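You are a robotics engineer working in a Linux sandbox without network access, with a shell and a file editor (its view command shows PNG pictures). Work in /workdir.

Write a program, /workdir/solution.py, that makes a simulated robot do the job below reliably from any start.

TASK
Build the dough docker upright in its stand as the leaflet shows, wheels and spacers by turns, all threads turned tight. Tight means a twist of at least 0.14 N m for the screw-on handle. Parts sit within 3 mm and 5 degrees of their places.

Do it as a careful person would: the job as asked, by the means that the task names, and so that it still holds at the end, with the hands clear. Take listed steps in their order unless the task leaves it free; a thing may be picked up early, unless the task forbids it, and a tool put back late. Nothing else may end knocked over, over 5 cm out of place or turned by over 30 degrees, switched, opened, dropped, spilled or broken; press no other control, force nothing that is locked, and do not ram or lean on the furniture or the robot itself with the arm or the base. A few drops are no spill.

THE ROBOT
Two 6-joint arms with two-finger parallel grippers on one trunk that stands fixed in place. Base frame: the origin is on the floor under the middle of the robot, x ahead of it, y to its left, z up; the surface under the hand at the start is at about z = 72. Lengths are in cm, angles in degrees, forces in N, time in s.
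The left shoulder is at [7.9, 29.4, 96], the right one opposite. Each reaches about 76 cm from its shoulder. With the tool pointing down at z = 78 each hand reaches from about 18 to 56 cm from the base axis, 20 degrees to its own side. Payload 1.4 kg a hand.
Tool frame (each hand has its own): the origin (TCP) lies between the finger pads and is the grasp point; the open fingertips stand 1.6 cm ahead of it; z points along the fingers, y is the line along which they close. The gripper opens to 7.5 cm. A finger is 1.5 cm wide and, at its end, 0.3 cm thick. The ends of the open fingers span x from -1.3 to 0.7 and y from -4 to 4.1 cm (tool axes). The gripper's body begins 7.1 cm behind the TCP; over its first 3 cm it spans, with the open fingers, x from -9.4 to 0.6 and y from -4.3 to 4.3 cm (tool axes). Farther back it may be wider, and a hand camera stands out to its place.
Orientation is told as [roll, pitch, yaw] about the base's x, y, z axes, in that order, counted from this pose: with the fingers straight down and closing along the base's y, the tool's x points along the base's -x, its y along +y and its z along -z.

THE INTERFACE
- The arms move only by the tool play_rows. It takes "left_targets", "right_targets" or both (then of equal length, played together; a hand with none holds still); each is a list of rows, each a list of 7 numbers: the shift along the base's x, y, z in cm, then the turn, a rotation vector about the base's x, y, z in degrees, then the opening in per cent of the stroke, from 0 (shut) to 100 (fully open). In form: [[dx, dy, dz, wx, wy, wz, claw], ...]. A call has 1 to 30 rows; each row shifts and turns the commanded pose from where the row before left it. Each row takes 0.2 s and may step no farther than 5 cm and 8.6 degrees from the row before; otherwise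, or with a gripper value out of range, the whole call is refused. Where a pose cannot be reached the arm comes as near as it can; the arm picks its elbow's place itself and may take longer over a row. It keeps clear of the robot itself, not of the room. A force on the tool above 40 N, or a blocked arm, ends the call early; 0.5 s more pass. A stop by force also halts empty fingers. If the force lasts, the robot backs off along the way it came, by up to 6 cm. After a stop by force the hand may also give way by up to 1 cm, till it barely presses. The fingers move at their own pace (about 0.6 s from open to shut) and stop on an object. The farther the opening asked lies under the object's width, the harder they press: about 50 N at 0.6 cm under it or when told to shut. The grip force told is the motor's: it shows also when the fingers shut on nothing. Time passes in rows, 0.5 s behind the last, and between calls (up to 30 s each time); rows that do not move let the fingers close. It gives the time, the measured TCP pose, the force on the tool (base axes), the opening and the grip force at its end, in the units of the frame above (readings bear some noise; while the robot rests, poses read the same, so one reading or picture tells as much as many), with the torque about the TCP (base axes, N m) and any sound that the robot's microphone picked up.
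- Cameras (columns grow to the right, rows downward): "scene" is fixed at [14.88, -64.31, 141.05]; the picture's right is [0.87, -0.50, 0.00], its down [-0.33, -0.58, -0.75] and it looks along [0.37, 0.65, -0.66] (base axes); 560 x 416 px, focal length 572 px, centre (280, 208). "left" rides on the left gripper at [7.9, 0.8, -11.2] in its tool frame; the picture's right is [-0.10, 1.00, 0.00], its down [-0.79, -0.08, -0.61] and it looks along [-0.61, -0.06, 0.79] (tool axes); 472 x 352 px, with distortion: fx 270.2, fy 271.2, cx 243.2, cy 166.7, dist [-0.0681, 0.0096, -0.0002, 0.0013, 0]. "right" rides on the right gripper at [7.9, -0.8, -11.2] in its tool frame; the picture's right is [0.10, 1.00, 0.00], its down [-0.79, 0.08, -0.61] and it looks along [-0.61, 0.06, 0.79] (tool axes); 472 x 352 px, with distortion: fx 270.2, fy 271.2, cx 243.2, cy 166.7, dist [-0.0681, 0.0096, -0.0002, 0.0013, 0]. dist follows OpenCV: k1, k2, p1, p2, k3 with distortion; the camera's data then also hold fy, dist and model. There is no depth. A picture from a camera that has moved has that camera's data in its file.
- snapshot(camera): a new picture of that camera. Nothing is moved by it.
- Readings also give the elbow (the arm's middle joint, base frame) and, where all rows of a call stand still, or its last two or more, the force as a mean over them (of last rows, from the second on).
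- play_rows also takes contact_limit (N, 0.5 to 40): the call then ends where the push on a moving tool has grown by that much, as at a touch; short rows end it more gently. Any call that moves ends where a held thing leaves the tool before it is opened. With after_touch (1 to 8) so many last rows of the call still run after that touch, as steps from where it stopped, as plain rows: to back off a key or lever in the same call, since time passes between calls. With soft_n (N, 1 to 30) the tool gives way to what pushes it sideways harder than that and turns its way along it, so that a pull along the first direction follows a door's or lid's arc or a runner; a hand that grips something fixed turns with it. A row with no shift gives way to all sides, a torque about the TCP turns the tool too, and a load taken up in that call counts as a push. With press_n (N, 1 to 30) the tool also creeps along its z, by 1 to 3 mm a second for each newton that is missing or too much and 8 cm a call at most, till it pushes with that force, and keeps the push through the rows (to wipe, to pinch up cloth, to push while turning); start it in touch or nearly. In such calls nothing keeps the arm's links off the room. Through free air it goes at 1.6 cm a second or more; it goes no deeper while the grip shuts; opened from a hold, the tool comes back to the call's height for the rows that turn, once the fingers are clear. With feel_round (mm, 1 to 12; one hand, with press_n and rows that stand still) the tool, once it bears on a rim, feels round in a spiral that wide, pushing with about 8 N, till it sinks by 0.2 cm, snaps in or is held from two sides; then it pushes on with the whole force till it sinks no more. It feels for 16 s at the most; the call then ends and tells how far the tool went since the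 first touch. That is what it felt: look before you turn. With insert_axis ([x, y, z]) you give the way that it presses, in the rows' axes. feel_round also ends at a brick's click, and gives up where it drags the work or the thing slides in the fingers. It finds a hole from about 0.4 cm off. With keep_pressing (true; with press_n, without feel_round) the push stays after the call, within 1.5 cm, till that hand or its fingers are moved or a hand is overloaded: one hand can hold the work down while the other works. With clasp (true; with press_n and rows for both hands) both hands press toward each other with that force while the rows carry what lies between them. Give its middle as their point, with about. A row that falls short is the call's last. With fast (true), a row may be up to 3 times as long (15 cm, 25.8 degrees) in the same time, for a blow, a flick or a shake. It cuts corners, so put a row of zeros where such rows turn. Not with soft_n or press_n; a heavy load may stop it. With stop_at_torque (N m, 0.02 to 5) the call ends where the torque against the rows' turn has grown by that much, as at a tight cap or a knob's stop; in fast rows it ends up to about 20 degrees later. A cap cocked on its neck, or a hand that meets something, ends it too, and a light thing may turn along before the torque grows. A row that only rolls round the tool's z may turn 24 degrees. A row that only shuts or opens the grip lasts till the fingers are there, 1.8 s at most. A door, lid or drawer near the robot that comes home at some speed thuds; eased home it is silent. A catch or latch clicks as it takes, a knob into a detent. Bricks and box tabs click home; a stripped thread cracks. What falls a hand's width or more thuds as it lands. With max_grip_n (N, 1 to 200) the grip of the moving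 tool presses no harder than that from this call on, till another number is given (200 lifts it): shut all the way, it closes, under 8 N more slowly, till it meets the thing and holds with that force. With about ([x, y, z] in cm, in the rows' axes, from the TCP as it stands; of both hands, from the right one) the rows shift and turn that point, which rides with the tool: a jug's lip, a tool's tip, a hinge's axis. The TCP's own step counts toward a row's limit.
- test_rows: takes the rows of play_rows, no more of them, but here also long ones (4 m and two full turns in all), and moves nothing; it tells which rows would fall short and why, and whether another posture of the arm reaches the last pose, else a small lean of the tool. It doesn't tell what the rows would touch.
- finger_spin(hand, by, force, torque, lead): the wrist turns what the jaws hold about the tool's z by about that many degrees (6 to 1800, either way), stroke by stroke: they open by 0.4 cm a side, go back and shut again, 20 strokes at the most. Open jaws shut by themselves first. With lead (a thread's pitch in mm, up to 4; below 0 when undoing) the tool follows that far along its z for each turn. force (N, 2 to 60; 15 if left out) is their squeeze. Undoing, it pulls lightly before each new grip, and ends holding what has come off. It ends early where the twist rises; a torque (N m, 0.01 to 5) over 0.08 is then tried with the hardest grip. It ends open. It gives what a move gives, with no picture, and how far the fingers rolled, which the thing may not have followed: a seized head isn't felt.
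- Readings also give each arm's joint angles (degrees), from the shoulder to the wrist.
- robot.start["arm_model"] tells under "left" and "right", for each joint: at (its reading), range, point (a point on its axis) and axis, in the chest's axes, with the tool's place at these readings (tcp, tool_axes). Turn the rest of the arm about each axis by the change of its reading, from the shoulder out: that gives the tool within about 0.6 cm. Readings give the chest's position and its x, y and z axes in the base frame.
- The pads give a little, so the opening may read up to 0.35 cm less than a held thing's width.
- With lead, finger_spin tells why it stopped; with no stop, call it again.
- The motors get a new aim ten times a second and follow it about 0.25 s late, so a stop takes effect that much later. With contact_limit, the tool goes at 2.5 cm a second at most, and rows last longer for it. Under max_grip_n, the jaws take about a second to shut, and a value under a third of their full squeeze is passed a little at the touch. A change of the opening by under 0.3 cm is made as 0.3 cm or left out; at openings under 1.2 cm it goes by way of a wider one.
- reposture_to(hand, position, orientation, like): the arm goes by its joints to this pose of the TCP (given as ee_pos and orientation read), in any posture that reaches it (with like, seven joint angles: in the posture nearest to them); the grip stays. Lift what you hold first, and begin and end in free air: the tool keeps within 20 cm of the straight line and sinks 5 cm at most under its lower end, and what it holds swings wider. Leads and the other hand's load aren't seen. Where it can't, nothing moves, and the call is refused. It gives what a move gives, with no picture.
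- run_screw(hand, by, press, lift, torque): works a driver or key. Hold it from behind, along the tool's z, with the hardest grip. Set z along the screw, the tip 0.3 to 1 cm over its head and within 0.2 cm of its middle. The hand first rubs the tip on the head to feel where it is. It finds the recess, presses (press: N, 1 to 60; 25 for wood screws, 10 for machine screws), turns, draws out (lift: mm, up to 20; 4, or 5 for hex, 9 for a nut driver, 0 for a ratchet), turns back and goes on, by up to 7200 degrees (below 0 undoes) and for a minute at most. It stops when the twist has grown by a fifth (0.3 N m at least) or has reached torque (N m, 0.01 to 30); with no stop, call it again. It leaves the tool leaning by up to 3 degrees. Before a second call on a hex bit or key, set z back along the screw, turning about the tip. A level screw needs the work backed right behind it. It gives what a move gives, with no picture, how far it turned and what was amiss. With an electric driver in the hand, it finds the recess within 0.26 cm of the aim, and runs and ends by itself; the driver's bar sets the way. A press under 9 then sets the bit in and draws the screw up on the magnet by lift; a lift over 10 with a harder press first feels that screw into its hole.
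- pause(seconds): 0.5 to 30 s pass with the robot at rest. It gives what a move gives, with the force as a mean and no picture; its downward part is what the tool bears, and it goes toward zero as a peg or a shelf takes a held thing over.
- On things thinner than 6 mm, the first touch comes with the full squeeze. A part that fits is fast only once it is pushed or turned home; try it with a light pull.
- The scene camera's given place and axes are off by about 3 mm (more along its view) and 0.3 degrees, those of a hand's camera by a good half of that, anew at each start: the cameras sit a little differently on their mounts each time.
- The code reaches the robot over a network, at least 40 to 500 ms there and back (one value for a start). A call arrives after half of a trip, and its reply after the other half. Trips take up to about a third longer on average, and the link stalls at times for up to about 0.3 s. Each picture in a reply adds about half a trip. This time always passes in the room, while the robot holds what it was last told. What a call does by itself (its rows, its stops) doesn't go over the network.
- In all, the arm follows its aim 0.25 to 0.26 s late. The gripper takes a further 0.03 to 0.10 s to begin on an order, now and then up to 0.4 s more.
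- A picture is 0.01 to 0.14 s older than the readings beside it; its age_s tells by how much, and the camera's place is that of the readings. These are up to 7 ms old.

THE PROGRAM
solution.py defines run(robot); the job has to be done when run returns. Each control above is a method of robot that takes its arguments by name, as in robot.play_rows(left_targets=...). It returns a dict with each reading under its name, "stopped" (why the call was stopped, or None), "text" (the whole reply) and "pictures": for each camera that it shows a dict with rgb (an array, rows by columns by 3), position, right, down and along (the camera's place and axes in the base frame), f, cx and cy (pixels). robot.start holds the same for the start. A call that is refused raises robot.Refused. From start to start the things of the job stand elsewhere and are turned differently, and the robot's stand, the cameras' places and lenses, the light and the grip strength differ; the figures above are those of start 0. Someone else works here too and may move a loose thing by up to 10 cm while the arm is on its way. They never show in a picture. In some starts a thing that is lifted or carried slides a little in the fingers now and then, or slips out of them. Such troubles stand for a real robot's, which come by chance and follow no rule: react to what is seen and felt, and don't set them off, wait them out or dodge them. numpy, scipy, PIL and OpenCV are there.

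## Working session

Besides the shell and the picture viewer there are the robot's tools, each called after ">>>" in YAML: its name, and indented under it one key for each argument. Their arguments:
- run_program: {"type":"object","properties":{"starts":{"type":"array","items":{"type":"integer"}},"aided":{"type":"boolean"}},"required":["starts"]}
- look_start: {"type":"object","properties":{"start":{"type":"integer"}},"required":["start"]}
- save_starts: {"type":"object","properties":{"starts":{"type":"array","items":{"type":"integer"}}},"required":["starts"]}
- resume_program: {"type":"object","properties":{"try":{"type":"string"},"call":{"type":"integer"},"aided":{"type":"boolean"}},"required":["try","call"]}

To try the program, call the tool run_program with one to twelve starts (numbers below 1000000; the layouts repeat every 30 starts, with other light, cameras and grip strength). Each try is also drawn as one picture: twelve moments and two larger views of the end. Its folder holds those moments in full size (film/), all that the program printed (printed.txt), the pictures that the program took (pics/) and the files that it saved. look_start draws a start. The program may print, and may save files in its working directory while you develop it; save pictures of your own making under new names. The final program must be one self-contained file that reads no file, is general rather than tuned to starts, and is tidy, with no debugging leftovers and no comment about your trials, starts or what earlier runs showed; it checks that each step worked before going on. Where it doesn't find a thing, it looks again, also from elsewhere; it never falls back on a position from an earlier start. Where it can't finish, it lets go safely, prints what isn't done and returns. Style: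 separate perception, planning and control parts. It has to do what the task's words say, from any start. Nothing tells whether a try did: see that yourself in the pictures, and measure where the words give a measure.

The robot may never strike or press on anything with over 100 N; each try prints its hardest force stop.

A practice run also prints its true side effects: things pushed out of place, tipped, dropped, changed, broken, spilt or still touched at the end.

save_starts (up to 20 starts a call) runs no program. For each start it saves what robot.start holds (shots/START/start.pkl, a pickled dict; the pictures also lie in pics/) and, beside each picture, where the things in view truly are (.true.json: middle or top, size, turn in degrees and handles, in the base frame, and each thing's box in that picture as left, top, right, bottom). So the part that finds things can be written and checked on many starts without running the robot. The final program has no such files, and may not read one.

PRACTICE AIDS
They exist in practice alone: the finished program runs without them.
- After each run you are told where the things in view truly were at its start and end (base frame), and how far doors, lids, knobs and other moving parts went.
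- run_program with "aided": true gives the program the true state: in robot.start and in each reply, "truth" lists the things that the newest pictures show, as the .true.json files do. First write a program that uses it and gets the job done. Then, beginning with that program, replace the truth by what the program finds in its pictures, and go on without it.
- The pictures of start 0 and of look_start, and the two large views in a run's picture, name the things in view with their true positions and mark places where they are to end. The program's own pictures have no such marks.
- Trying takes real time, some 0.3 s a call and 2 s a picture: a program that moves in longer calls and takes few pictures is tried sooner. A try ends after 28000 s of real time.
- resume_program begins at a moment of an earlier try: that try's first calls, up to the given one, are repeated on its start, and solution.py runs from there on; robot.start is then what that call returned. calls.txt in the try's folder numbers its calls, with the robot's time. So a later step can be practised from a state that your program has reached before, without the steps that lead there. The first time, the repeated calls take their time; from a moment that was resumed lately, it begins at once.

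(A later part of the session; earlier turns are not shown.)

View /workdir/v/a.png

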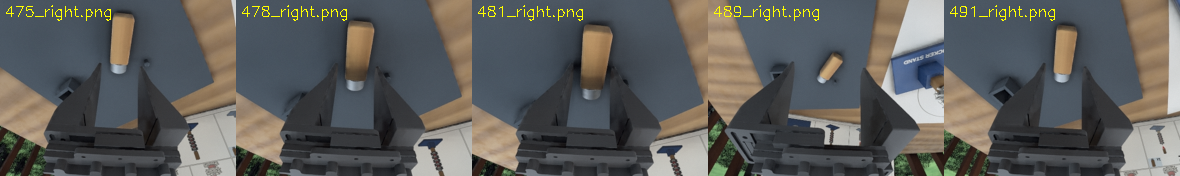

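>>> run_program:
  starts: [300,301,302,305,307,309,310,312,313,316,317,318]
  aided: true

```text
start 300: the program ran to its end; ended at 957 s after 576 calls; force stops 0; side effects: none; picture: runs/032_start300/film.png
truly, at the start (base frame, cm): docker stand middle [43.4, 7.6, 74.6], turned -30.0 degrees; docker spindle middle [40.6, -26.4, 83.9], turned -88.0 degrees; spiked wheel middle [32.1, 27.2, 73.9], turned -109.0 degrees; red spacer middle [51.2, -29.5, 73.5], turned -88.0 degrees; spiked wheel middle [34.3, 38.2, 73.9], turned -27.0 degrees; red spacer middle [27.0, -9.5, 73.5], turned 71.0 degrees; spiked wheel middle [54.8, 47.5, 73.9], turned -63.0 degrees; red spacer middle [26.1, -16.3, 73.5], turned -21.0 degrees; spiked wheel middle [45.8, 43.8, 73.9], turned -158.0 degrees; red spacer middle [46.9, -25.3, 73.5], turned -43.0 degrees; spiked wheel middle [48.8, 34.5, 73.9], turned 156.0 degrees; screw-on handle middle [45.7, -20.2, 74.2], turned 102.0 degrees; docker parts board middle [38.3, -19.5, 73.7], turned -88.0 degrees; spiked wheel board middle [43.2, 39.1, 72.5], turned -91.0 degrees
truly, at the end (base frame, cm): docker stand middle [43.4, 7.6, 74.6], turned -30.0 degrees; docker spindle middle [43.4, 7.6, 84.1], turned -31.0 degrees; spiked wheel middle [43.4, 7.6, 92.6], turned -78.0 degrees; red spacer middle [43.4, 7.6, 82.9], turned -51.0 degrees; spiked wheel middle [43.4, 7.6, 89.8], turned -88.0 degrees; red spacer middle [43.4, 7.6, 85.7], turned 105.0 degrees; spiked wheel middle [43.4, 7.6, 81.5], turned -117.0 degrees; red spacer middle [43.4, 7.6, 88.4], turned 28.0 degrees; spiked wheel middle [43.4, 7.6, 84.3], turned 159.0 degrees; red spacer middle [43.4, 7.6, 91.2], turned -95.0 degrees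; spiked wheel middle [43.4, 7.6, 87.0], turned 122.0 degrees; screw-on handle middle [43.4, 7.6, 97.5], turned -92.0 degrees; spiked wheel board middle [43.2, 39.1, 72.5], turned -91.0 degrees; docker parts board middle [38.3, -19.5, 73.7], turned -88.0 degrees; red towel middle [44.9, 65.2, 74.2], its own corners [[40.6, 54.7, 74.6], [53.8, 58.7, 72.3], [45.9, 61.4, 78.0], [35.0, 76.0, 72.3]], 19% lying open
[576] END t 957.0 cpu 81

start 301: the program ran to its end; ended at 856 s after 569 calls; force stops 0; side effects: none; picture: runs/032_start301/film.png
truly, at the start (base frame, cm): docker stand middle [41.4, 3.4, 74.6], turned -78.0 degrees; docker spindle middle [46.7, -30.6, 83.9], turned -87.0 degrees; spiked wheel middle [40.0, 23.8, 73.9], turned 118.0 degrees; red spacer middle [58.2, -31.2, 73.5], turned 153.0 degrees; spiked wheel middle [43.9, 35.7, 73.9], turned 113.0 degrees; red spacer middle [35.5, -10.9, 73.5], turned 60.0 degrees; spiked wheel middle [62.6, 36.9, 73.9], turned -70.0 degrees; red spacer middle [35.8, -23.5, 73.5], turned -30.0 degrees; spiked wheel middle [53.8, 31.6, 73.9], turned -56.0 degrees; red spacer middle [53.5, -26.8, 73.5], turned 121.0 degrees; spiked wheel middle [48.4, 21.3, 73.9], turned -6.0 degrees; screw-on handle middle [59.0, -12.0, 74.2], turned -21.0 degrees; docker parts board middle [44.4, -23.7, 73.7], turned -87.0 degrees; spiked wheel board middle [50.1, 30.1, 72.5], turned -98.0 degrees
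truly, at the end (base frame, cm): docker stand middle [41.4, 3.4, 74.6], turned -78.0 degrees; docker spindle middle [41.4, 3.4, 84.1], turned -79.0 degrees; spiked wheel middle [41.4, 3.3, 81.5], turned 88.0 degrees; red spacer middle [41.4, 3.4, 85.7], turned -163.0 degrees; spiked wheel middle [41.4, 3.4, 87.0], turned 67.0 degrees; red spacer middle [41.4, 3.4, 88.4], turned 67.0 degrees; spiked wheel middle [41.4, 3.4, 92.6], turned -122.0 degrees; red spacer middle [41.4, 3.4, 91.2], turned -2.0 degrees; spiked wheel middle [41.4, 3.4, 84.3], turned -92.0 degrees; red spacer middle [41.4, 3.4, 82.9], turned 151.0 degrees; spiked wheel middle [41.4, 3.4, 89.8], turned -38.0 degrees; screw-on handle middle [41.4, 3.4, 97.5], turned -89.0 degrees; docker parts board middle [44.4, -23.7, 73.7], turned -87.0 degrees; spiked wheel board middle [50.1, 30.1, 72.5], turned -98.0 degrees; red towel middle [49.9, 60.2, 74.2], its own corners [[45.6, 49.7, 74.6], [58.8, 53.7, 72.3], [50.9, 56.4, 78.0], [40.0, 70.9, 72.3]], 19% lying open
[157] the wheel is not where it was.
[569] END t 856.3 cpu 97

start 302: the program ran to its end; ended at 857 s after 571 calls; force stops 0; side effects: none; picture: runs/032_start302/film.png
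truly, at the start (base frame, cm): docker stand middle [34.7, 8.7, 74.6], turned -116.0 degrees; docker spindle middle [37.1, -25.3, 83.9], turned -92.0 degrees; spiked wheel middle [35.2, 25.0, 73.9], turned 28.0 degrees; red spacer middle [47.5, -29.2, 73.5], turned -92.0 degrees; spiked wheel middle [27.5, 35.3, 73.9], turned -141.0 degrees; red spacer middle [25.0, -12.3, 73.5], turned 83.0 degrees; spiked wheel middle [49.2, 42.9, 73.9], turned 46.0 degrees; red spacer middle [31.1, -18.6, 73.5], turned -163.0 degrees; spiked wheel middle [39.8, 40.5, 73.9], turned -46.0 degrees; red spacer middle [50.8, -23.3, 73.5], turned 0.0 degrees; spiked wheel middle [46.6, 26.4, 73.9], turned -11.0 degrees; screw-on handle middle [44.8, -11.5, 74.2], turned -14.0 degrees; docker parts board middle [35.3, -18.3, 73.7], turned -92.0 degrees; spiked wheel board middle [36.4, 38.4, 72.5], turned -88.0 degrees
truly, at the end (base frame, cm): docker stand middle [34.7, 8.7, 74.6], turned -116.0 degrees; docker spindle middle [34.7, 8.7, 84.1], turned -28.0 degrees; spiked wheel middle [34.7, 8.7, 89.8], turned -42.0 degrees; red spacer middle [34.7, 8.7, 82.9], turned -44.0 degrees; spiked wheel middle [34.6, 8.7, 92.6], turned -111.0 degrees; red spacer middle [34.6, 8.7, 91.2], turned 132.0 degrees; spiked wheel middle [34.7, 8.7, 81.5], turned -16.0 degrees; red spacer middle [34.7, 8.7, 88.4], turned 165.0 degrees; spiked wheel middle [34.7, 8.7, 84.3], turned -102.0 degrees; red spacer middle [34.7, 8.7, 85.7], turned 33.0 degrees; spiked wheel middle [34.7, 8.7, 87.0], turned -45.0 degrees; screw-on handle middle [34.7, 8.7, 97.5], turned -77.0 degrees; spiked wheel board middle [36.4, 38.4, 72.5], turned -88.0 degrees; docker parts board middle [35.3, -18.3, 73.7], turned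 -92.0 degrees; red towel middle [39.9, 65.2, 74.2], its own corners [[35.6, 54.7, 74.6], [48.8, 58.7, 72.3], [40.9, 61.4, 78.0], [30.0, 76.0, 72.3]], 19% lying open
[571] END t 856.9 cpu 77

start 305: the program ran to its end; ended at 877 s after 533 calls; force stops 0; side effects: none; picture: runs/032_start305/film.png
truly, at the start (base frame, cm): docker stand middle [36.7, 4.4, 74.6], turned -124.0 degrees; docker spindle middle [36.3, -32.0, 83.9], turned -87.0 degrees; spiked wheel middle [28.9, 22.7, 73.9], turned -77.0 degrees; red spacer middle [48.1, -33.8, 73.5], turned -133.0 degrees; spiked wheel middle [28.5, 35.9, 73.9], turned -77.0 degrees; red spacer middle [33.3, -12.5, 73.5], turned -161.0 degrees; spiked wheel middle [48.4, 39.6, 73.9], turned -82.0 degrees; red spacer middle [31.4, -25.1, 73.5], turned -21.0 degrees; spiked wheel middle [38.0, 35.8, 73.9], turned -49.0 degrees; red spacer middle [43.1, -32.2, 73.5], turned 131.0 degrees; spiked wheel middle [36.7, 23.9, 73.9], turned 102.0 degrees; screw-on handle middle [34.8, -17.8, 74.2], turned 143.0 degrees; docker parts board middle [34.0, -25.1, 73.7], turned -87.0 degrees; spiked wheel board middle [34.4, 33.8, 72.5], turned -91.0 degrees; docker leaflet middle [66.0, -18.1, 85.3], turned -90.0 degrees
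truly, at the end (base frame, cm): docker stand middle [36.7, 4.4, 74.6], turned -124.0 degrees; docker spindle middle [36.7, 4.4, 84.1], turned -36.0 degrees; spiked wheel middle [36.7, 4.4, 89.8], turned -29.0 degrees; red spacer middle [36.7, 4.4, 82.9], turned -78.0 degrees; spiked wheel middle [36.7, 4.4, 92.6], turned 134.0 degrees; red spacer middle [36.7, 4.4, 88.4], turned 169.0 degrees; spiked wheel middle [36.7, 4.4, 84.3], turned -139.0 degrees; red spacer middle [36.7, 4.4, 91.2], turned -52.0 degrees; spiked wheel middle [36.7, 4.4, 81.5], turned -108.0 degrees; red spacer middle [36.7, 4.4, 85.7], turned -177.0 degrees; spiked wheel middle [36.7, 4.4, 87.0], turned 70.0 degrees; screw-on handle middle [36.7, 4.4, 97.5], turned -86.0 degrees; spiked wheel board middle [34.4, 33.8, 72.5], turned -91.0 degrees; docker parts board middle [34.0, -25.1, 73.7], turned -87.0 degrees; red towel middle [39.9, 60.2, 74.2], its own corners [[35.6, 49.7, 74.6], [48.8, 53.7, 72.3], [40.9, 56.4, 78.0], [30.0, 71.0, 72.3]], 19% lying open; docker leaflet middle [66.0, -18.1, 85.3], turned -90.0 degrees
[533] END t 877.2 cpu 70

start 307: the program ran to its end; ended at 902 s after 571 calls; force stops 0; side effects: none; picture: runs/032_start307/film.png
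truly, at the start (base frame, cm): docker stand middle [38.3, 0.2, 74.6], turned 38.0 degrees; docker spindle middle [34.8, -37.2, 83.9], turned -88.0 degrees; spiked wheel middle [28.2, 16.2, 73.9], turned -4.0 degrees; red spacer middle [40.1, -38.4, 73.5], turned -155.0 degrees; spiked wheel middle [33.0, 34.4, 73.9], turned -25.0 degrees; red spacer middle [26.1, -17.0, 73.5], turned 178.0 degrees; spiked wheel middle [51.6, 35.2, 73.9], turned -66.0 degrees; red spacer middle [22.2, -26.0, 73.5], turned 109.0 degrees; spiked wheel middle [37.4, 24.7, 73.9], turned 0.0 degrees; red spacer middle [46.9, -30.9, 73.5], turned 149.0 degrees; spiked wheel middle [42.7, 16.1, 73.9], turned 16.0 degrees; screw-on handle middle [36.2, -29.3, 74.2], turned -172.0 degrees; docker parts board middle [32.6, -30.2, 73.7], turned -88.0 degrees; spiked wheel board middle [39.5, 27.5, 72.5], turned -94.0 degrees; docker leaflet middle [70.9, -12.6, 85.3], turned -86.0 degrees
truly, at the end (base frame, cm): docker stand middle [38.3, 0.2, 74.6], turned 38.0 degrees; docker spindle middle [38.3, 0.2, 84.1], turned -53.0 degrees; spiked wheel middle [38.3, 0.2, 92.6], turned 39.0 degrees; red spacer middle [38.3, 0.2, 82.9], turned -107.0 degrees; spiked wheel middle [38.3, 0.2, 89.8], turned -121.0 degrees; red spacer middle [38.3, 0.2, 88.4], turned -162.0 degrees; spiked wheel middle [38.3, 0.2, 81.5], turned -118.0 degrees; red spacer middle [38.3, 0.2, 91.2], turned 97.0 degrees; spiked wheel middle [38.3, 0.2, 84.3], turned -34.0 degrees; red spacer middle [38.3, 0.2, 85.7], turned -172.0 degrees; spiked wheel middle [38.3, 0.2, 87.0], turned -6.0 degrees; screw-on handle middle [38.3, 0.2, 97.5], turned -92.0 degrees; docker parts board middle [32.6, -30.2, 73.7], turned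 -88.0 degrees; spiked wheel board middle [39.5, 27.5, 72.5], turned -94.0 degrees; red towel middle [39.9, 55.2, 74.2], its own corners [[35.6, 44.7, 74.6], [48.8, 48.7, 72.3], [40.9, 51.4, 78.0], [30.0, 66.0, 72.3]], 19% lying open
[571] END t 901.8 cpu 79

start 309: the program ran to its end; ended at 937 s after 657 calls; force stops 0; side effects: none; picture: runs/032_start309/film.png
truly, at the start (base frame, cm): docker stand middle [38.7, 5.0, 74.6], turned 49.0 degrees; docker spindle middle [37.5, -31.0, 83.9], turned -90.0 degrees; spiked wheel middle [30.9, 20.9, 73.9], turned 59.0 degrees; red spacer middle [48.0, -34.5, 73.5], turned -90.0 degrees; spiked wheel middle [26.1, 30.1, 73.9], turned -34.0 degrees; red spacer middle [31.8, -11.2, 73.5], turned 91.0 degrees; spiked wheel middle [48.5, 39.2, 73.9], turned 72.0 degrees; red spacer middle [23.2, -27.3, 73.5], turned -93.0 degrees; spiked wheel middle [42.0, 28.4, 73.9], turned 101.0 degrees; red spacer middle [45.5, -29.9, 73.5], turned -169.0 degrees; spiked wheel middle [40.5, 19.4, 73.6], turned -25.0 degrees; screw-on handle middle [25.2, -11.8, 74.2], turned 43.0 degrees; docker parts board middle [35.5, -24.0, 73.7], turned -90.0 degrees; spiked wheel board middle [35.0, 34.0, 72.5], turned -90.0 degrees; docker leaflet middle [63.9, -8.5, 85.3], turned -87.0 degrees
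truly, at the end (base frame, cm): docker stand middle [38.7, 5.0, 74.6], turned 48.0 degrees; docker spindle middle [38.7, 5.0, 84.1], turned -44.0 degrees; spiked wheel middle [38.7, 5.0, 89.8], turned 94.0 degrees; red spacer middle [38.7, 5.0, 85.7], turned -44.0 degrees; spiked wheel middle [38.7, 5.0, 92.6], turned -152.0 degrees; red spacer middle [38.7, 5.0, 88.4], turned 109.0 degrees; spiked wheel middle [38.7, 5.0, 81.5], turned 27.0 degrees; red spacer middle [38.7, 5.0, 91.2], turned 46.0 degrees; spiked wheel middle [38.7, 5.0, 84.3], turned 69.0 degrees; red spacer middle [38.7, 5.0, 82.9], turned -125.0 degrees; spiked wheel middle [38.7, 5.0, 87.0], turned -8.0 degrees; screw-on handle middle [38.7, 5.0, 97.5], turned -175.0 degrees; spiked wheel board middle [35.0, 34.0, 72.5], turned -90.0 degrees; docker parts board middle [35.5, -24.0, 73.7], turned -90.0 degrees; red towel middle [39.9, 60.2, 74.2], its own corners [[35.6, 49.7, 74.6], [48.8, 53.7, 72.3], [40.9, 56.4, 78.0], [30.0, 71.0, 72.3]], 19% lying open
[469] no hand can get at the handle.
[493] no hand can get at the handle.
[652] TEXT left hand out of reach, approached as far as the arm can: row 1 (row 1: the arm can't take that pose from this posture; short by 0.0 cm and 4.0 degrees)
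[657] END t 937.3 cpu 92

start 310: the program ran to its end; ended at 952 s after 568 calls; force stops 0; side effects: none; picture: runs/032_start310/film.png
truly, at the start (base frame, cm): docker stand middle [37.3, -6.0, 74.6], turned -170.0 degrees; docker spindle middle [37.5, -41.0, 83.9], turned -90.0 degrees; spiked wheel middle [24.9, 15.6, 73.9], turned 96.0 degrees; red spacer middle [43.0, -45.2, 73.5], turned 101.0 degrees; spiked wheel middle [26.4, 26.9, 73.9], turned -2.0 degrees; red spacer middle [28.8, -28.4, 73.5], turned -11.0 degrees; spiked wheel middle [51.7, 30.2, 73.5], turned 164.0 degrees; red spacer middle [23.5, -31.7, 73.5], turned 149.0 degrees; spiked wheel middle [39.1, 21.2, 73.9], turned 41.0 degrees; red spacer middle [45.3, -40.8, 73.5], turned 87.0 degrees; spiked wheel middle [43.4, 11.9, 73.9], turned 139.0 degrees; screw-on handle middle [48.9, -21.7, 74.2], turned 43.0 degrees; docker parts board middle [35.5, -34.0, 73.7], turned -90.0 degrees; spiked wheel board middle [34.8, 22.0, 72.5], turned -86.0 degrees; docker leaflet middle [68.8, -22.3, 85.3], turned -85.0 degrees
truly, at the end (base frame, cm): docker stand middle [37.3, -6.0, 74.6], turned -170.0 degrees; docker spindle middle [37.3, -6.0, 84.1], turned 8.0 degrees; spiked wheel middle [37.3, -6.1, 89.8], turned 154.0 degrees; red spacer middle [37.3, -6.1, 82.9], turned 151.0 degrees; spiked wheel middle [37.3, -6.1, 92.6], turned -138.0 degrees; red spacer middle [37.3, -6.1, 88.4], turned 100.0 degrees; spiked wheel middle [37.3, -6.1, 84.3], turned 111.0 degrees; red spacer middle [37.3, -6.1, 91.2], turned -80.0 degrees; spiked wheel middle [37.3, -6.1, 81.5], turned 17.0 degrees; red spacer middle [37.3, -6.1, 85.7], turned 138.0 degrees; spiked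 wheel middle [37.3, -6.1, 87.0], turned 111.0 degrees; screw-on handle middle [37.3, -6.0, 97.5], turned 175.0 degrees; docker parts board middle [35.5, -34.0, 73.7], turned -90.0 degrees; spiked wheel board middle [34.8, 22.0, 72.5], turned -86.0 degrees; red towel middle [39.9, 50.2, 74.2], its own corners [[35.6, 39.7, 74.6], [48.8, 43.7, 72.3], [40.9, 46.4, 78.0], [30.0, 61.0, 72.3]], 19% lying open; docker leaflet middle [68.8, -22.3, 85.3], turned -85.0 degrees
[568] END t 952.2 cpu 68

start 312: the program ran to its end; ended at 1143 s after 609 calls; force stops 0; side effects: none; picture: runs/032_start312/film.png
truly, at the start (base frame, cm): docker stand middle [37.9, 7.2, 74.6], turned 176.0 degrees; docker spindle middle [37.9, -34.5, 83.9], turned -88.0 degrees; spiked wheel middle [25.8, 23.9, 73.9], turned -168.0 degrees; red spacer middle [49.6, -34.5, 73.5], turned -175.0 degrees; spiked wheel middle [30.3, 32.5, 73.9], turned -71.0 degrees; red spacer middle [27.4, -22.3, 73.5], turned 138.0 degrees; spiked wheel middle [48.5, 36.3, 73.9], turned 157.0 degrees; red spacer middle [29.6, -26.3, 73.5], turned -88.0 degrees; spiked wheel middle [39.7, 33.4, 73.9], turned -43.0 degrees; red spacer middle [46.5, -28.6, 73.5], turned -111.0 degrees; spiked wheel middle [45.0, 19.4, 73.9], turned -32.0 degrees; screw-on handle middle [45.6, -13.3, 74.2], turned 92.0 degrees; docker parts board middle [35.6, -27.5, 73.7], turned -88.0 degrees; docker leaflet middle [66.0, -13.5, 85.3], turned -86.0 degrees; spiked wheel board middle [36.4, 31.0, 72.5], turned -85.0 degrees
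truly, at the end (base frame, cm): docker stand middle [37.8, 7.2, 74.6], turned 176.0 degrees; docker spindle middle [37.8, 7.2, 84.1], turned -6.0 degrees; spiked wheel middle [37.8, 7.2, 92.6], turned -109.0 degrees; red spacer middle [37.8, 7.3, 85.7], turned -117.0 degrees; spiked wheel middle [37.8, 7.2, 89.8], turned -49.0 degrees; red spacer middle [37.8, 7.2, 88.4], turned 79.0 degrees; spiked wheel middle [37.8, 7.3, 87.0], turned 106.0 degrees; red spacer middle [37.8, 7.2, 91.2], turned 29.0 degrees; spiked wheel middle [37.8, 7.2, 81.5], turned -83.0 degrees; red spacer middle [37.8, 7.3, 82.9], turned -76.0 degrees; spiked wheel middle [37.8, 7.3, 84.3], turned -56.0 degrees; screw-on handle middle [37.8, 7.2, 97.5], turned -87.0 degrees; spiked wheel board middle [36.4, 31.0, 72.5], turned -85.0 degrees; docker parts board middle [35.6, -27.6, 73.7], turned -88.0 degrees; red towel middle [39.9, 60.2, 74.2], its own corners [[35.6, 49.7, 74.6], [48.8, 53.7, 72.3], [40.9, 56.4, 78.0], [30.0, 71.0, 72.3]], 19% lying open; docker leaflet middle [66.0, -13.5, 85.3], turned -86.0 degrees
[443] the fingers did not get hold of the handle.
[609] END t 1143.1 cpu 113

start 313: the program ran to its end; ended at 906 s after 577 calls; force stops 0; side effects: none; picture: runs/032_start313/film.png
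truly, at the start (base frame, cm): docker stand middle [34.8, -3.4, 74.6], turned -5.0 degrees; docker spindle middle [36.5, -38.6, 83.9], turned -88.0 degrees; spiked wheel middle [29.8, 20.2, 73.9], turned -49.0 degrees; red spacer middle [41.0, -37.1, 73.5], turned -45.0 degrees; spiked wheel middle [27.3, 30.5, 73.9], turned -159.0 degrees; red spacer middle [24.1, -24.1, 73.5], turned 85.0 degrees; spiked wheel middle [49.2, 37.0, 73.9], turned 1.0 degrees; red spacer middle [27.9, -33.3, 73.5], turned 173.0 degrees; spiked wheel middle [44.2, 28.0, 73.9], turned 144.0 degrees; red spacer middle [46.9, -35.3, 73.5], turned -88.0 degrees; spiked wheel middle [39.8, 14.4, 73.9], turned 177.0 degrees; screw-on handle middle [28.8, -38.3, 74.2], turned -180.0 degrees; spiked wheel board middle [36.9, 26.4, 72.5], turned -84.0 degrees; docker parts board middle [34.3, -31.6, 73.7], turned -88.0 degrees; docker leaflet middle [67.5, -10.1, 85.3], turned -92.0 degrees
truly, at the end (base frame, cm): docker stand middle [34.8, -3.4, 74.6], turned -5.0 degrees; docker spindle middle [34.8, -3.4, 84.1], turned -7.0 degrees; spiked wheel middle [34.9, -3.4, 89.8], turned -8.0 degrees; red spacer middle [34.9, -3.4, 85.7], turned -11.0 degrees; spiked wheel middle [34.9, -3.4, 92.6], turned 64.0 degrees; red spacer middle [34.9, -3.4, 91.2], turned 33.0 degrees; spiked wheel middle [34.8, -3.5, 81.5], turned -57.0 degrees; red spacer middle [34.9, -3.4, 88.4], turned 139.0 degrees; spiked wheel middle [34.9, -3.4, 87.0], turned 88.0 degrees; red spacer middle [34.9, -3.4, 82.9], turned -42.0 degrees; spiked wheel middle [34.9, -3.5, 84.3], turned 153.0 degrees; screw-on handle middle [34.8, -3.4, 97.5], turned -97.0 degrees; docker parts board middle [34.3, -31.6, 73.7],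 turned -88.0 degrees; spiked wheel board middle [36.9, 26.4, 72.5], turned -84.0 degrees; red towel middle [39.9, 55.2, 74.2], its own corners [[35.6, 44.7, 74.6], [48.8, 48.7, 72.3], [40.9, 51.4, 78.0], [30.0, 66.0, 72.3]], 19% lying open
[577] END t 906.0 cpu 71

start 316: the program ran to its end; ended at 1083 s after 577 calls; force stops 0; side effects: none; picture: runs/032_start316/film.png
truly, at the start (base frame, cm): docker stand middle [33.6, -5.3, 74.6], turned -139.0 degrees; docker spindle middle [36.7, -39.3, 83.9], turned -84.0 degrees; spiked wheel middle [24.8, 10.2, 73.9], turned -147.0 degrees; red spacer middle [47.5, -41.7, 73.5], turned -84.0 degrees; spiked wheel middle [27.3, 21.5, 73.9], turned -9.0 degrees; red spacer middle [21.8, -25.3, 73.5], turned 129.0 degrees; spiked wheel middle [50.2, 31.8, 73.5], turned -78.0 degrees; red spacer middle [24.6, -31.3, 73.5], turned 83.0 degrees; spiked wheel middle [36.5, 26.7, 73.9], turned -20.0 degrees; red spacer middle [37.0, -31.8, 73.5], turned -120.0 degrees; spiked wheel middle [36.5, 10.0, 73.9], turned -165.0 degrees; screw-on handle middle [41.9, -22.1, 74.2], turned 158.0 degrees; docker parts board middle [34.0, -32.5, 73.7], turned -84.0 degrees; spiked wheel board middle [33.8, 21.9, 72.5], turned -83.0 degrees; docker leaflet middle [68.6, -28.9, 85.3], turned -94.0 degrees
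truly, at the end (base frame, cm): docker stand middle [33.6, -5.3, 74.6], turned -139.0 degrees; docker spindle middle [33.6, -5.3, 84.1], turned -51.0 degrees; spiked wheel middle [33.6, -5.3, 89.8], turned 174.0 degrees; red spacer middle [33.6, -5.3, 85.7], turned -29.0 degrees; spiked wheel middle [33.6, -5.3, 92.6], turned 36.0 degrees; red spacer middle [33.6, -5.3, 91.2], turned 122.0 degrees; spiked wheel middle [33.6, -5.3, 81.5], turned -138.0 degrees; red spacer middle [33.6, -5.3, 88.4], turned -152.0 degrees; spiked wheel middle [33.6, -5.3, 87.0], turned -67.0 degrees; red spacer middle [33.6, -5.3, 82.9], turned -72.0 degrees; spiked wheel middle [33.6, -5.3, 84.3], turned -180.0 degrees; screw-on handle middle [33.6, -5.3, 97.5], turned -93.0 degrees; docker parts board middle [34.0, -32.5, 73.7], turned -84.0 degrees; spiked wheel board middle [33.8, 21.9, 72.5], turned -83.0 degrees; red towel middle [39.9, 50.2, 74.2], its own corners [[35.6, 39.7, 74.6], [48.8, 43.7, 72.3], [40.9, 46.4, 78.0], [30.0, 61.0, 72.3]], 19% lying open; docker leaflet middle [68.6, -28.9, 85.3], turned -94.0 degrees
[577] END t 1083.0 cpu 86

start 317: the program ran to its end; ended at 1014 s after 599 calls; force stops 0; side effects: none; picture: runs/032_start317/film.png
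truly, at the start (base frame, cm): docker stand middle [31.3, 0.4, 74.6], turned 96.0 degrees; docker spindle middle [36.6, -30.9, 83.9], turned -90.0 degrees; spiked wheel middle [33.8, 20.6, 73.9], turned 18.0 degrees; red spacer middle [47.1, -34.3, 73.5], turned -90.0 degrees; spiked wheel middle [27.2, 30.5, 73.9], turned 112.0 degrees; red spacer middle [28.7, -13.8, 73.5], turned -109.0 degrees; spiked wheel middle [49.3, 39.9, 73.9], turned 99.0 degrees; red spacer middle [21.8, -22.9, 73.5], turned 129.0 degrees; spiked wheel middle [42.0, 30.0, 73.9], turned 169.0 degrees; red spacer middle [47.9, -29.1, 73.5], turned 22.0 degrees; spiked wheel middle [44.3, 18.6, 73.6], turned -118.0 degrees; screw-on handle middle [31.5, -30.9, 74.2], turned -94.0 degrees; docker parts board middle [34.5, -23.9, 73.7], turned -90.0 degrees; spiked wheel board middle [37.8, 32.4, 72.5], turned -82.0 degrees; docker leaflet middle [65.0, -18.8, 85.3], turned -83.0 degrees
truly, at the end (base frame, cm): docker stand middle [31.3, 0.4, 74.6], turned 96.0 degrees; docker spindle middle [31.3, 0.4, 84.1], turned 3.0 degrees; spiked wheel middle [31.3, 0.4, 89.8], turned -16.0 degrees; red spacer middle [31.3, 0.4, 82.9], turned -32.0 degrees; spiked wheel middle [31.3, 0.5, 92.6], turned -21.0 degrees; red spacer middle [31.3, 0.4, 88.4], turned -98.0 degrees; spiked wheel middle [31.3, 0.4, 84.3], turned 34.0 degrees; red spacer middle [31.3, 0.4, 91.2], turned 141.0 degrees; spiked wheel middle [31.3, 0.4, 81.5], turned 80.0 degrees; red spacer middle [31.3, 0.4, 85.7], turned 74.0 degrees; spiked wheel middle [31.3, 0.4, 87.0], turned -111.0 degrees; screw-on handle middle [31.3, 0.4, 97.5], turned -86.0 degrees; spiked wheel board middle [37.8, 32.4, 72.5], turned -82.0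 degrees; docker parts board middle [34.5, -23.8, 73.7], turned -89.0 degrees; red towel middle [39.9, 60.2, 74.2], its own corners [[35.6, 49.7, 74.6], [48.8, 53.7, 72.3], [40.9, 56.4, 78.0], [30.0, 71.0, 72.3]], 19% lying open; docker leaflet middle [65.0, -18.8, 85.3], turned -83.0 degrees
[453] TEXT stopped in row 4 (right hand): the held thing left the tool; the commanded pose is now the measured one
[454] a part slipped out of the right hand.
[599] END t 1013.9 cpu 95

start 318: the program ran to its end; ended at 1015 s after 562 calls; force stops 0; side effects: none; picture: runs/032_start318/film.png
truly, at the start (base frame, cm): docker stand middle [32.5, -6.2, 74.6], turned 101.0 degrees; docker spindle middle [36.5, -38.8, 83.9], turned -88.0 degrees; spiked wheel middle [24.1, 18.5, 73.9], turned 93.0 degrees; red spacer middle [43.0, -41.7, 73.5], turned -125.0 degrees; spiked wheel middle [27.6, 29.0, 73.9], turned -149.0 degrees; red spacer middle [21.9, -25.7, 73.5], turned 167.0 degrees; spiked wheel middle [47.0, 32.5, 73.9], turned -62.0 degrees; red spacer middle [27.1, -28.8, 73.5], turned -20.0 degrees; spiked wheel middle [39.0, 26.0, 73.9], turned -48.0 degrees; red spacer middle [41.6, -30.7, 73.5], turned 19.0 degrees; spiked wheel middle [39.9, 9.3, 73.5], turned -8.0 degrees; screw-on handle middle [24.8, -40.6, 74.2], turned -132.0 degrees; docker parts board middle [34.3, -31.8, 73.7], turned -88.0 degrees; spiked wheel board middle [35.5, 24.0, 72.5], turned -90.0 degrees; docker leaflet middle [71.0, -19.0, 85.3], turned -92.0 degrees
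truly, at the end (base frame, cm): docker stand middle [32.5, -6.2, 74.6], turned 101.0 degrees; docker spindle middle [32.5, -6.2, 84.1], turned 9.0 degrees; spiked wheel middle [32.5, -6.2, 92.6], turned 50.0 degrees; red spacer middle [32.5, -6.2, 85.7], turned -67.0 degrees; spiked wheel middle [32.5, -6.2, 89.8], turned -111.0 degrees; red spacer middle [32.5, -6.2, 91.2], turned 167.0 degrees; spiked wheel middle [32.5, -6.2, 84.3], turned -110.0 degrees; red spacer middle [32.5, -6.2, 88.4], turned 102.0 degrees; spiked wheel middle [32.5, -6.2, 81.5], turned -101.0 degrees; red spacer middle [32.5, -6.2, 82.9], turned 64.0 degrees; spiked wheel middle [32.5, -6.2, 87.0], turned 5.0 degrees; screw-on handle middle [32.5, -6.2, 97.5], turned -101.0 degrees; docker parts board middle [34.2, -31.8, 73.7], turned -88.0 degrees; spiked wheel board middle [35.5, 24.0, 72.5], turned -90.0 degrees; red towel middle [39.9, 50.2, 74.2], its own corners [[35.6, 39.7, 74.6], [48.8, 43.7, 72.3], [40.9, 46.4, 78.0], [30.0, 61.0, 72.3]], 19% lying open
[562] END t 1015.3 cpu 82
```

```bash
cd /workdir && ls runs | tail -3 && awk '$1>=430 && $1<=530' runs/032_start309/log.txt | grep -v "   see\|  go " | cut -c1-190 | head -50; awk '$1>=430 && $1<=530' runs/032_start309/log.txt | grep "see.*handle" | cut -c1-150 | head -30
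```

```text
032_start316
032_start317
032_start318
 434  531.1  OFF keep_in_sight [-0.17  0.02  0.4 ] tilt 0.4 yaw 9.6 [0.02 0.03 0.03]
 440  534.9  OFF keep_in_sight [ 0.01 -0.01  0.41] tilt 0.5 yaw 9.8 [0.02 0.03 0.03]
 443  537.1  OFF engage [-0.01 -0.1  -0.44] tilt 0.6 yaw 10.0 [0.03 0.04 0.03]
 445  539.4  OFF push [ 0.02  0.06 -2.75] tilt 1.5 yaw 11.0 [0.1  0.05 0.04]
 447  542.3 SHOWS top ring left
 450  549.2 STEP handle 9
 450  549.2 VIEWS handle
 450  549.2 PICK handle right cost 0.80 [ 25.62 -11.61  74.21] slope 0 tilt 14 relay
 460  558.5   grip right True 2.33
 462  559.8 HELD handle [-0.08 -0.01 -0.1  -0.67  1.98 -0.54] [ 0.49 -0.23  0.05 -1.64 -1.06 -2.29]
 462  559.8 LAY_DOWN right handle
 464  562.3    find stand [24.   0.4 73.2] 0.46 NO
 469  567.8 VIEWS handle
 469  567.8 SAY no hand can get at the handle.
 469  567.8 VIEWS handle
 471  571.1    find handle [ 29.25 -16.    74.6 ] 0.93 ok
 471  571.1 PICK handle right cost 0.12 [ 29.57 -15.47  74.2 ] slope 0 tilt 0 relay
 473  574.0    find handle [ 23.5  -17.25  74.6 ] 0.98 ok
 484  583.6   grip right True 2.33
 486  585.0 HELD handle [ 0.07 -0.01 -0.07 -0.4   1.37  0.11] [ 0.22 -0.46  0.33 -1.7  -1.05 -2.39]
 486  585.0 LAY_DOWN right handle
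 493  592.1 VIEWS handle
 493  592.1 SAY no hand can get at the handle.
 493  592.1 VIEWS handle
 495  594.6    find handle [ 29.25 -16.    74.6 ] 0.96 ok
 495  594.6 PICK handle right cost 0.12 [ 29.59 -15.27  74.2 ] slope 0 tilt 0 relay
 504  602.6   grip right True 2.33
 506  603.9 HELD handle [-0.12 -0.01 -0.01 -0.63  0.63  0.31] [ 0.28 -0.52  0.35 -1.79 -1.12 -2.36]
 506  603.9 LAY_DOWN right handle
 513  610.2 VIEWS handle
 513  610.2 PICK handle left cost 14.14 [ 29.87 -15.04  74.23] slope 0 tilt 0 
 526  629.5   grip left True 2.33
 528  631.1 HELD handle [-0.22  0.   -0.25 -0.64 -0.34 -0.67] [-1.85  0.62  0.41  0.86 -0.78  0.25]
 528  631.1 PRESENT
 452  552.3    see right handle ok 0.91 len 331 share 1.00 surp 6 [-0.06 -0.07  0.18  0.54  0.24 -0.02]
 455  554.9    see right handle ok 0.90 len 391 share 1.00 surp 6 [-0.03 -0.12  0.12  0.03  0.29 -0.37]
 459  557.4    see right handle ok 0.84 len 411 share 1.00 surp 3 [ 0.04 -0.04  0.07  0.22  0.06 -0.39]
 462  559.8    see right handle ok 0.90 len 310 share 0.76 surp 1 [ 0.    0.05 -0.01  0.79  2.    0.36]
 464  562.3    see right handle ok 0.94 len 310 share 0.76 surp 0 [-0.    0.01  0.    0.36 -0.29  0.07]
 469  567.8    see right handle ok 0.95 len 332 share 1.00 surp 2 [-0.07 -0.04  0.15  0.19  0.22  0.16]
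 473  574.0    see right handle GONE 0.03/0.14 len 314 share 0.94 surp 6 [ 0.7   1.35  0.39 -3.49  2.11  4.33]
 475  576.4    see right handle ok 0.95 len 344 share 1.00 surp 3 [ 0.06  0.01  0.05  0.15  0.02 -0.16]
 478  578.8    see right handle ok 0.92 len 391 share 1.00 surp 2 [ 0.03 -0.04 -0.03  0.05  0.27  0.04]
 483  582.0    see right handle ok 0.91 len 408 share 1.00 surp 3 [ 0.04 -0.05 -0.    0.26  0.22 -0.26]
 486  585.0    see right handle ok 0.90 len 326 share 0.78 surp 0 [-0.    0.01  0.04  0.41  0.93 -0.11]
 488  586.8    see right handle ok 0.93 len 326 share 0.78 surp 0 [-0.    0.   -0.   -0.01  0.06  0.01]
 493  592.1    see right handle ok 0.94 len 347 share 1.00 surp 1 [-0.08  0.04  0.07  0.24  0.29  0.08]
 497  597.5    see right handle ok 0.92 len 340 share 1.00 surp 1 [-0.01 -0.05  0.06  0.15  0.17  0.13]
 500  599.6    see right handle ok 0.92 len 388 share 1.00 surp 5 [-0.03 -0.12  0.09  0.14  0.34 -0.37]
 503  601.3    see right handle ok 0.89 len 405 share 1.00 surp 1 [ 0.02  0.04 -0.01  0.16  0.17  0.09]
 506  603.9    see right handle ok 0.95 len 322 share 0.78 surp 0 [-0.03 -0.08  0.04  0.64  0.93 -0.31]
 508  605.1    see right handle ok 0.95 len 322 share 0.78 surp 0 [-0.   -0.    0.01  0.02  0.03 -0.01]
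 513  610.2    see right handle ok 0.94 len 343 share 1.00 surp 1 [-0.03 -0.01  0.1   0.23  0.15  0.18]
 516  621.6    see left handle ok 0.83 len 397 share 1.00 surp 5 [ 0.14 -0.09  0.11  0.24  0.56 -0.02]
 519  624.2    see left handle ok 0.79 len 455 share 1.00 surp 6 [ 0.11 -0.04  0.35 -0.17 -0.14  0.12]
 525  628.2    see left handle ok 0.82 len 475 share 1.00 surp 5 [-0.04  0.08  0.28  0.08  0.17  0.09]
 528  631.1    see left handle ok 0.75/0.75 len 327 share 0.69 surp 1 [-0.12 -0.18  0.39 -0.74  0.72  0.71]
```

```bash
cd /workdir && awk '$1>=425 && $1<=452' runs/032_start312/log.txt | grep -v "see.*\(board\|stand\|holder\|spindle\)" | cut -c1-170 | head -40; cat ov.py | head -30
```

```text
 425  698.1    see right wheel 0 NO 0.48/0.48 len 248 share 0.55 surp 2 [ 0.09  0.14 -0.06  5.53 -5.88 -1.32]
 425  698.1  OFF push [-0.03  0.1  -2.4 ] tilt 0.2 yaw -9.8 [0.12 0.18 0.17]
 427  702.2   go straight left [ 34.47   9.66 100.51] miss [ 0.04 -0.06  0.01] F [ 0.4  0.  -2.3] Tz -0.01 w 6.89
 427  702.2 SHOWS top ring left
 428  702.2    see left top ring ok 0.70/0.70 len 636 share 0.96 surp 1 [-0.06 -0.14  0.26 -1.06  0.54  0.25]
 429  707.4   go visit right [ 30.   -33.14 101.19] miss [-0.   -0.14  0.19] F [-2.9  1.  -2.1] Tz 0.01 w 7.5
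 430  710.6   go visit left [ 29.98  33.07 101.1 ] miss [-0.01  0.07  0.1 ] F [ 2.3  0.1 -0.1] Tz -0.04 w 6.89
 430  710.6 STEP handle 9
 430  710.6 VIEWS handle
 431  713.9   go visit right [ 25.94 -13.88 100.51] miss [-0.06  0.12  0.01] F [-1.8 -1.7 -1.9] Tz 0.03 w 7.5
 432  713.9    see right right ok 0.89 len 227 share 1.00 surp 0 [-0.   -0.   -0.01  0.07 -0.01 -0.07]
 433  718.4   go visit right [ 26.14 -28.84 100.22] miss [ 0.15  0.16 -0.28] F [2.  1.  0.4] Tz -0.05 w 7.5
 434  718.4    see right right ok 0.82 len 227 share 1.00 surp 0 [ 0.01 -0.   -0.01 -0.01  0.03  0.  ]
 434  718.4    find handle [ 61.25 -28.75  74.6 ] 0.46 NO
 435  722.2   go visit right [ 28.2  -34.17 100.55] miss [ 0.2  -0.17  0.05] F [ 1.4 -0.2 -0.8] Tz -0.01 w 7.5
 436  722.2    see right right ok 0.95 len 227 share 1.00 surp 0 [ 0.   -0.   -0.01 -0.01  0.02  0.  ]
 436  722.2    find stand [ 62.4 -30.4  73.2] 0.55 NO
 436  722.2    find handle [ 45.75 -12.25  74.6 ] 0.77 ok
 436  722.2 PICK handle left cost 3.80 [ 46.54 -12.11  73.69] slope 40 tilt 14 
 437  729.7   go visit left [ 47.01 -11.48  78.78] miss [ 0.02 -0.17 -0.24] F [-5.4  5.3  0.9] Tz 0.04 w 4.2
 438  729.7    see left handle ok 0.54/0.53 len 329 share 0.90 surp 1 [-0.19  0.18 -0.14  2.72 -3.76  0.99]
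 439  732.3   go straight left [ 46.66 -11.29  77.55] miss [-0.14  0.04 -0.  ] F [-0.7 -0.1  1.2] Tz -0.01 w 4.2
 440  733.6   go straight left [ 46.83 -11.21  75.55] miss [ 0.03  0.12 -0.  ] F [ 1.6 -1.   0.9] Tz -0.06 w 4.2
 441  733.6    see left handle NO 0.42/0.48 len 392 share 1.00 surp 0 [ 0.27 -0.01  0.11  1.65  0.53  0.17]
 443  737.0   go straight left [ 46.8  -11.22  79.05] miss [ 0.01  0.11 -0.01] F [ 3.5 -2.5 -2.6] Tz 0.0 w 4.2
 443  737.0 SAY the fingers did not get hold of the handle.
 443  737.0 VIEWS handle
 443  737.0 PICK handle right cost 1.60 [ 46.33 -12.11  73.71] slope 39 tilt 24 relay
 444  743.0   go visit left [ 23.06  49.96 101.14] miss [ 0.06 -0.03  0.14] F [1.2 1.  0.5] Tz 0.0 w 4.2
 445  747.7   go visit right [ 46.9  -11.18  79.08] miss [ 0.24  0.27 -0.16] F [-3.7 -3.3  0.7] Tz -0.04 w 4.2
 446  747.7    see right handle ok 0.53/0.81 len 407 share 0.89 surp 7 [ 1.07  0.11 -0.64 -3.6  19.75 -0.22]
 447  751.0   go visit right [ 44.34 -14.69  80.55] miss [ 0.05 -0.29 -0.12] F [ 3.3  2.7 -1. ] Tz 0.0 w 4.2
 448  751.0    see right handle ok 0.74/0.75 len 384 share 1.00 surp 0 [ 0.19  0.1  -0.02  0.6   1.51  0.08]
 449  753.2   go straight right [ 44.13 -14.69  78.94] miss [-0.14 -0.06 -0.26] F [4.3 3.4 0.1] Tz -0.05 w 4.2
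 450  754.6   go straight right [ 44.23 -14.62  77.1 ] miss [-0.04  0.01 -0.1 ] F [ 3.5  1.7 -0.4] Tz 0.02 w 4.2
 451  754.6    see right handle ok 0.75/0.68 len 433 share 1.00 surp 13 [-0.2  -0.13 -0.38  1.28  1.41 -0.22]
 452  756.7   go straight right [ 44.14 -14.69  75.55] miss [-0.15 -0.11 -0.2 ] F [-0.4 -0.8  0.9] Tz 0.01 w 4.2
"""ov.py run call... : overlays of the pictures taken at these calls -> v/a.png"""
exec(open('dbg.py').read())
import sys,glob
def load_run(run):
    d='runs/'+run; start,P=pickle.load(open(d+'/pics.pkl','rb'))
    F=sorted([f for f in glob.glob(d+'/pics/*.png') if int(f.split('/')[-1].split('_')[0])>0],key=lambda f:int(f.split('/')[-1].split('_')[0]))
    if len(F)!=len(P): print('files',len(F),'pics',len(P))
    for p,f in zip(P[::-1],F[::-1]) if len(F)>len(P) else zip(P,F): p['file']=f
    return start,P
def rgb_of(run,p): return cv2.imread(p['file'])
if __name__=='__main__':
    run=sys.argv[1]; start,P=load_run(run); P={p['n']:p for p in P}; ims=[]; args=sys.argv[2:]; crop='c' in args; raw='r' in args
    for n in [int(a) for a in args if a.isdigit()]:
        p=P[n]; sc=4 if crop else 1.35; im=cv2.resize(rgb_of(run,p),None,fx=sc,fy=sc,interpolation=cv2.INTER_CUBIC)
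        for name,px,ok in [] if raw else p['marks']:
            for u in np.float32(px): cv2.circle(im,tuple(np.round(((u+.5)*sc-.5)*16).astype(int)),10 if crop else 5,(0,255,0) if ok else (0,0,255),-1,cv2.LINE_AA,4)
        if crop:
            c=np.float32(p['marks'][-1][1]).mean(0) if 'f' not in args else np.float32(p['marks'][0][1]).mean(0); im=cv2.getRectSubPix(im,(640,480),tuple(float(v) for v in c*sc))
        ims.append(im)
    mont(ims,'v/a.png',2,1,[a for a in args if a.isdigit()])
```

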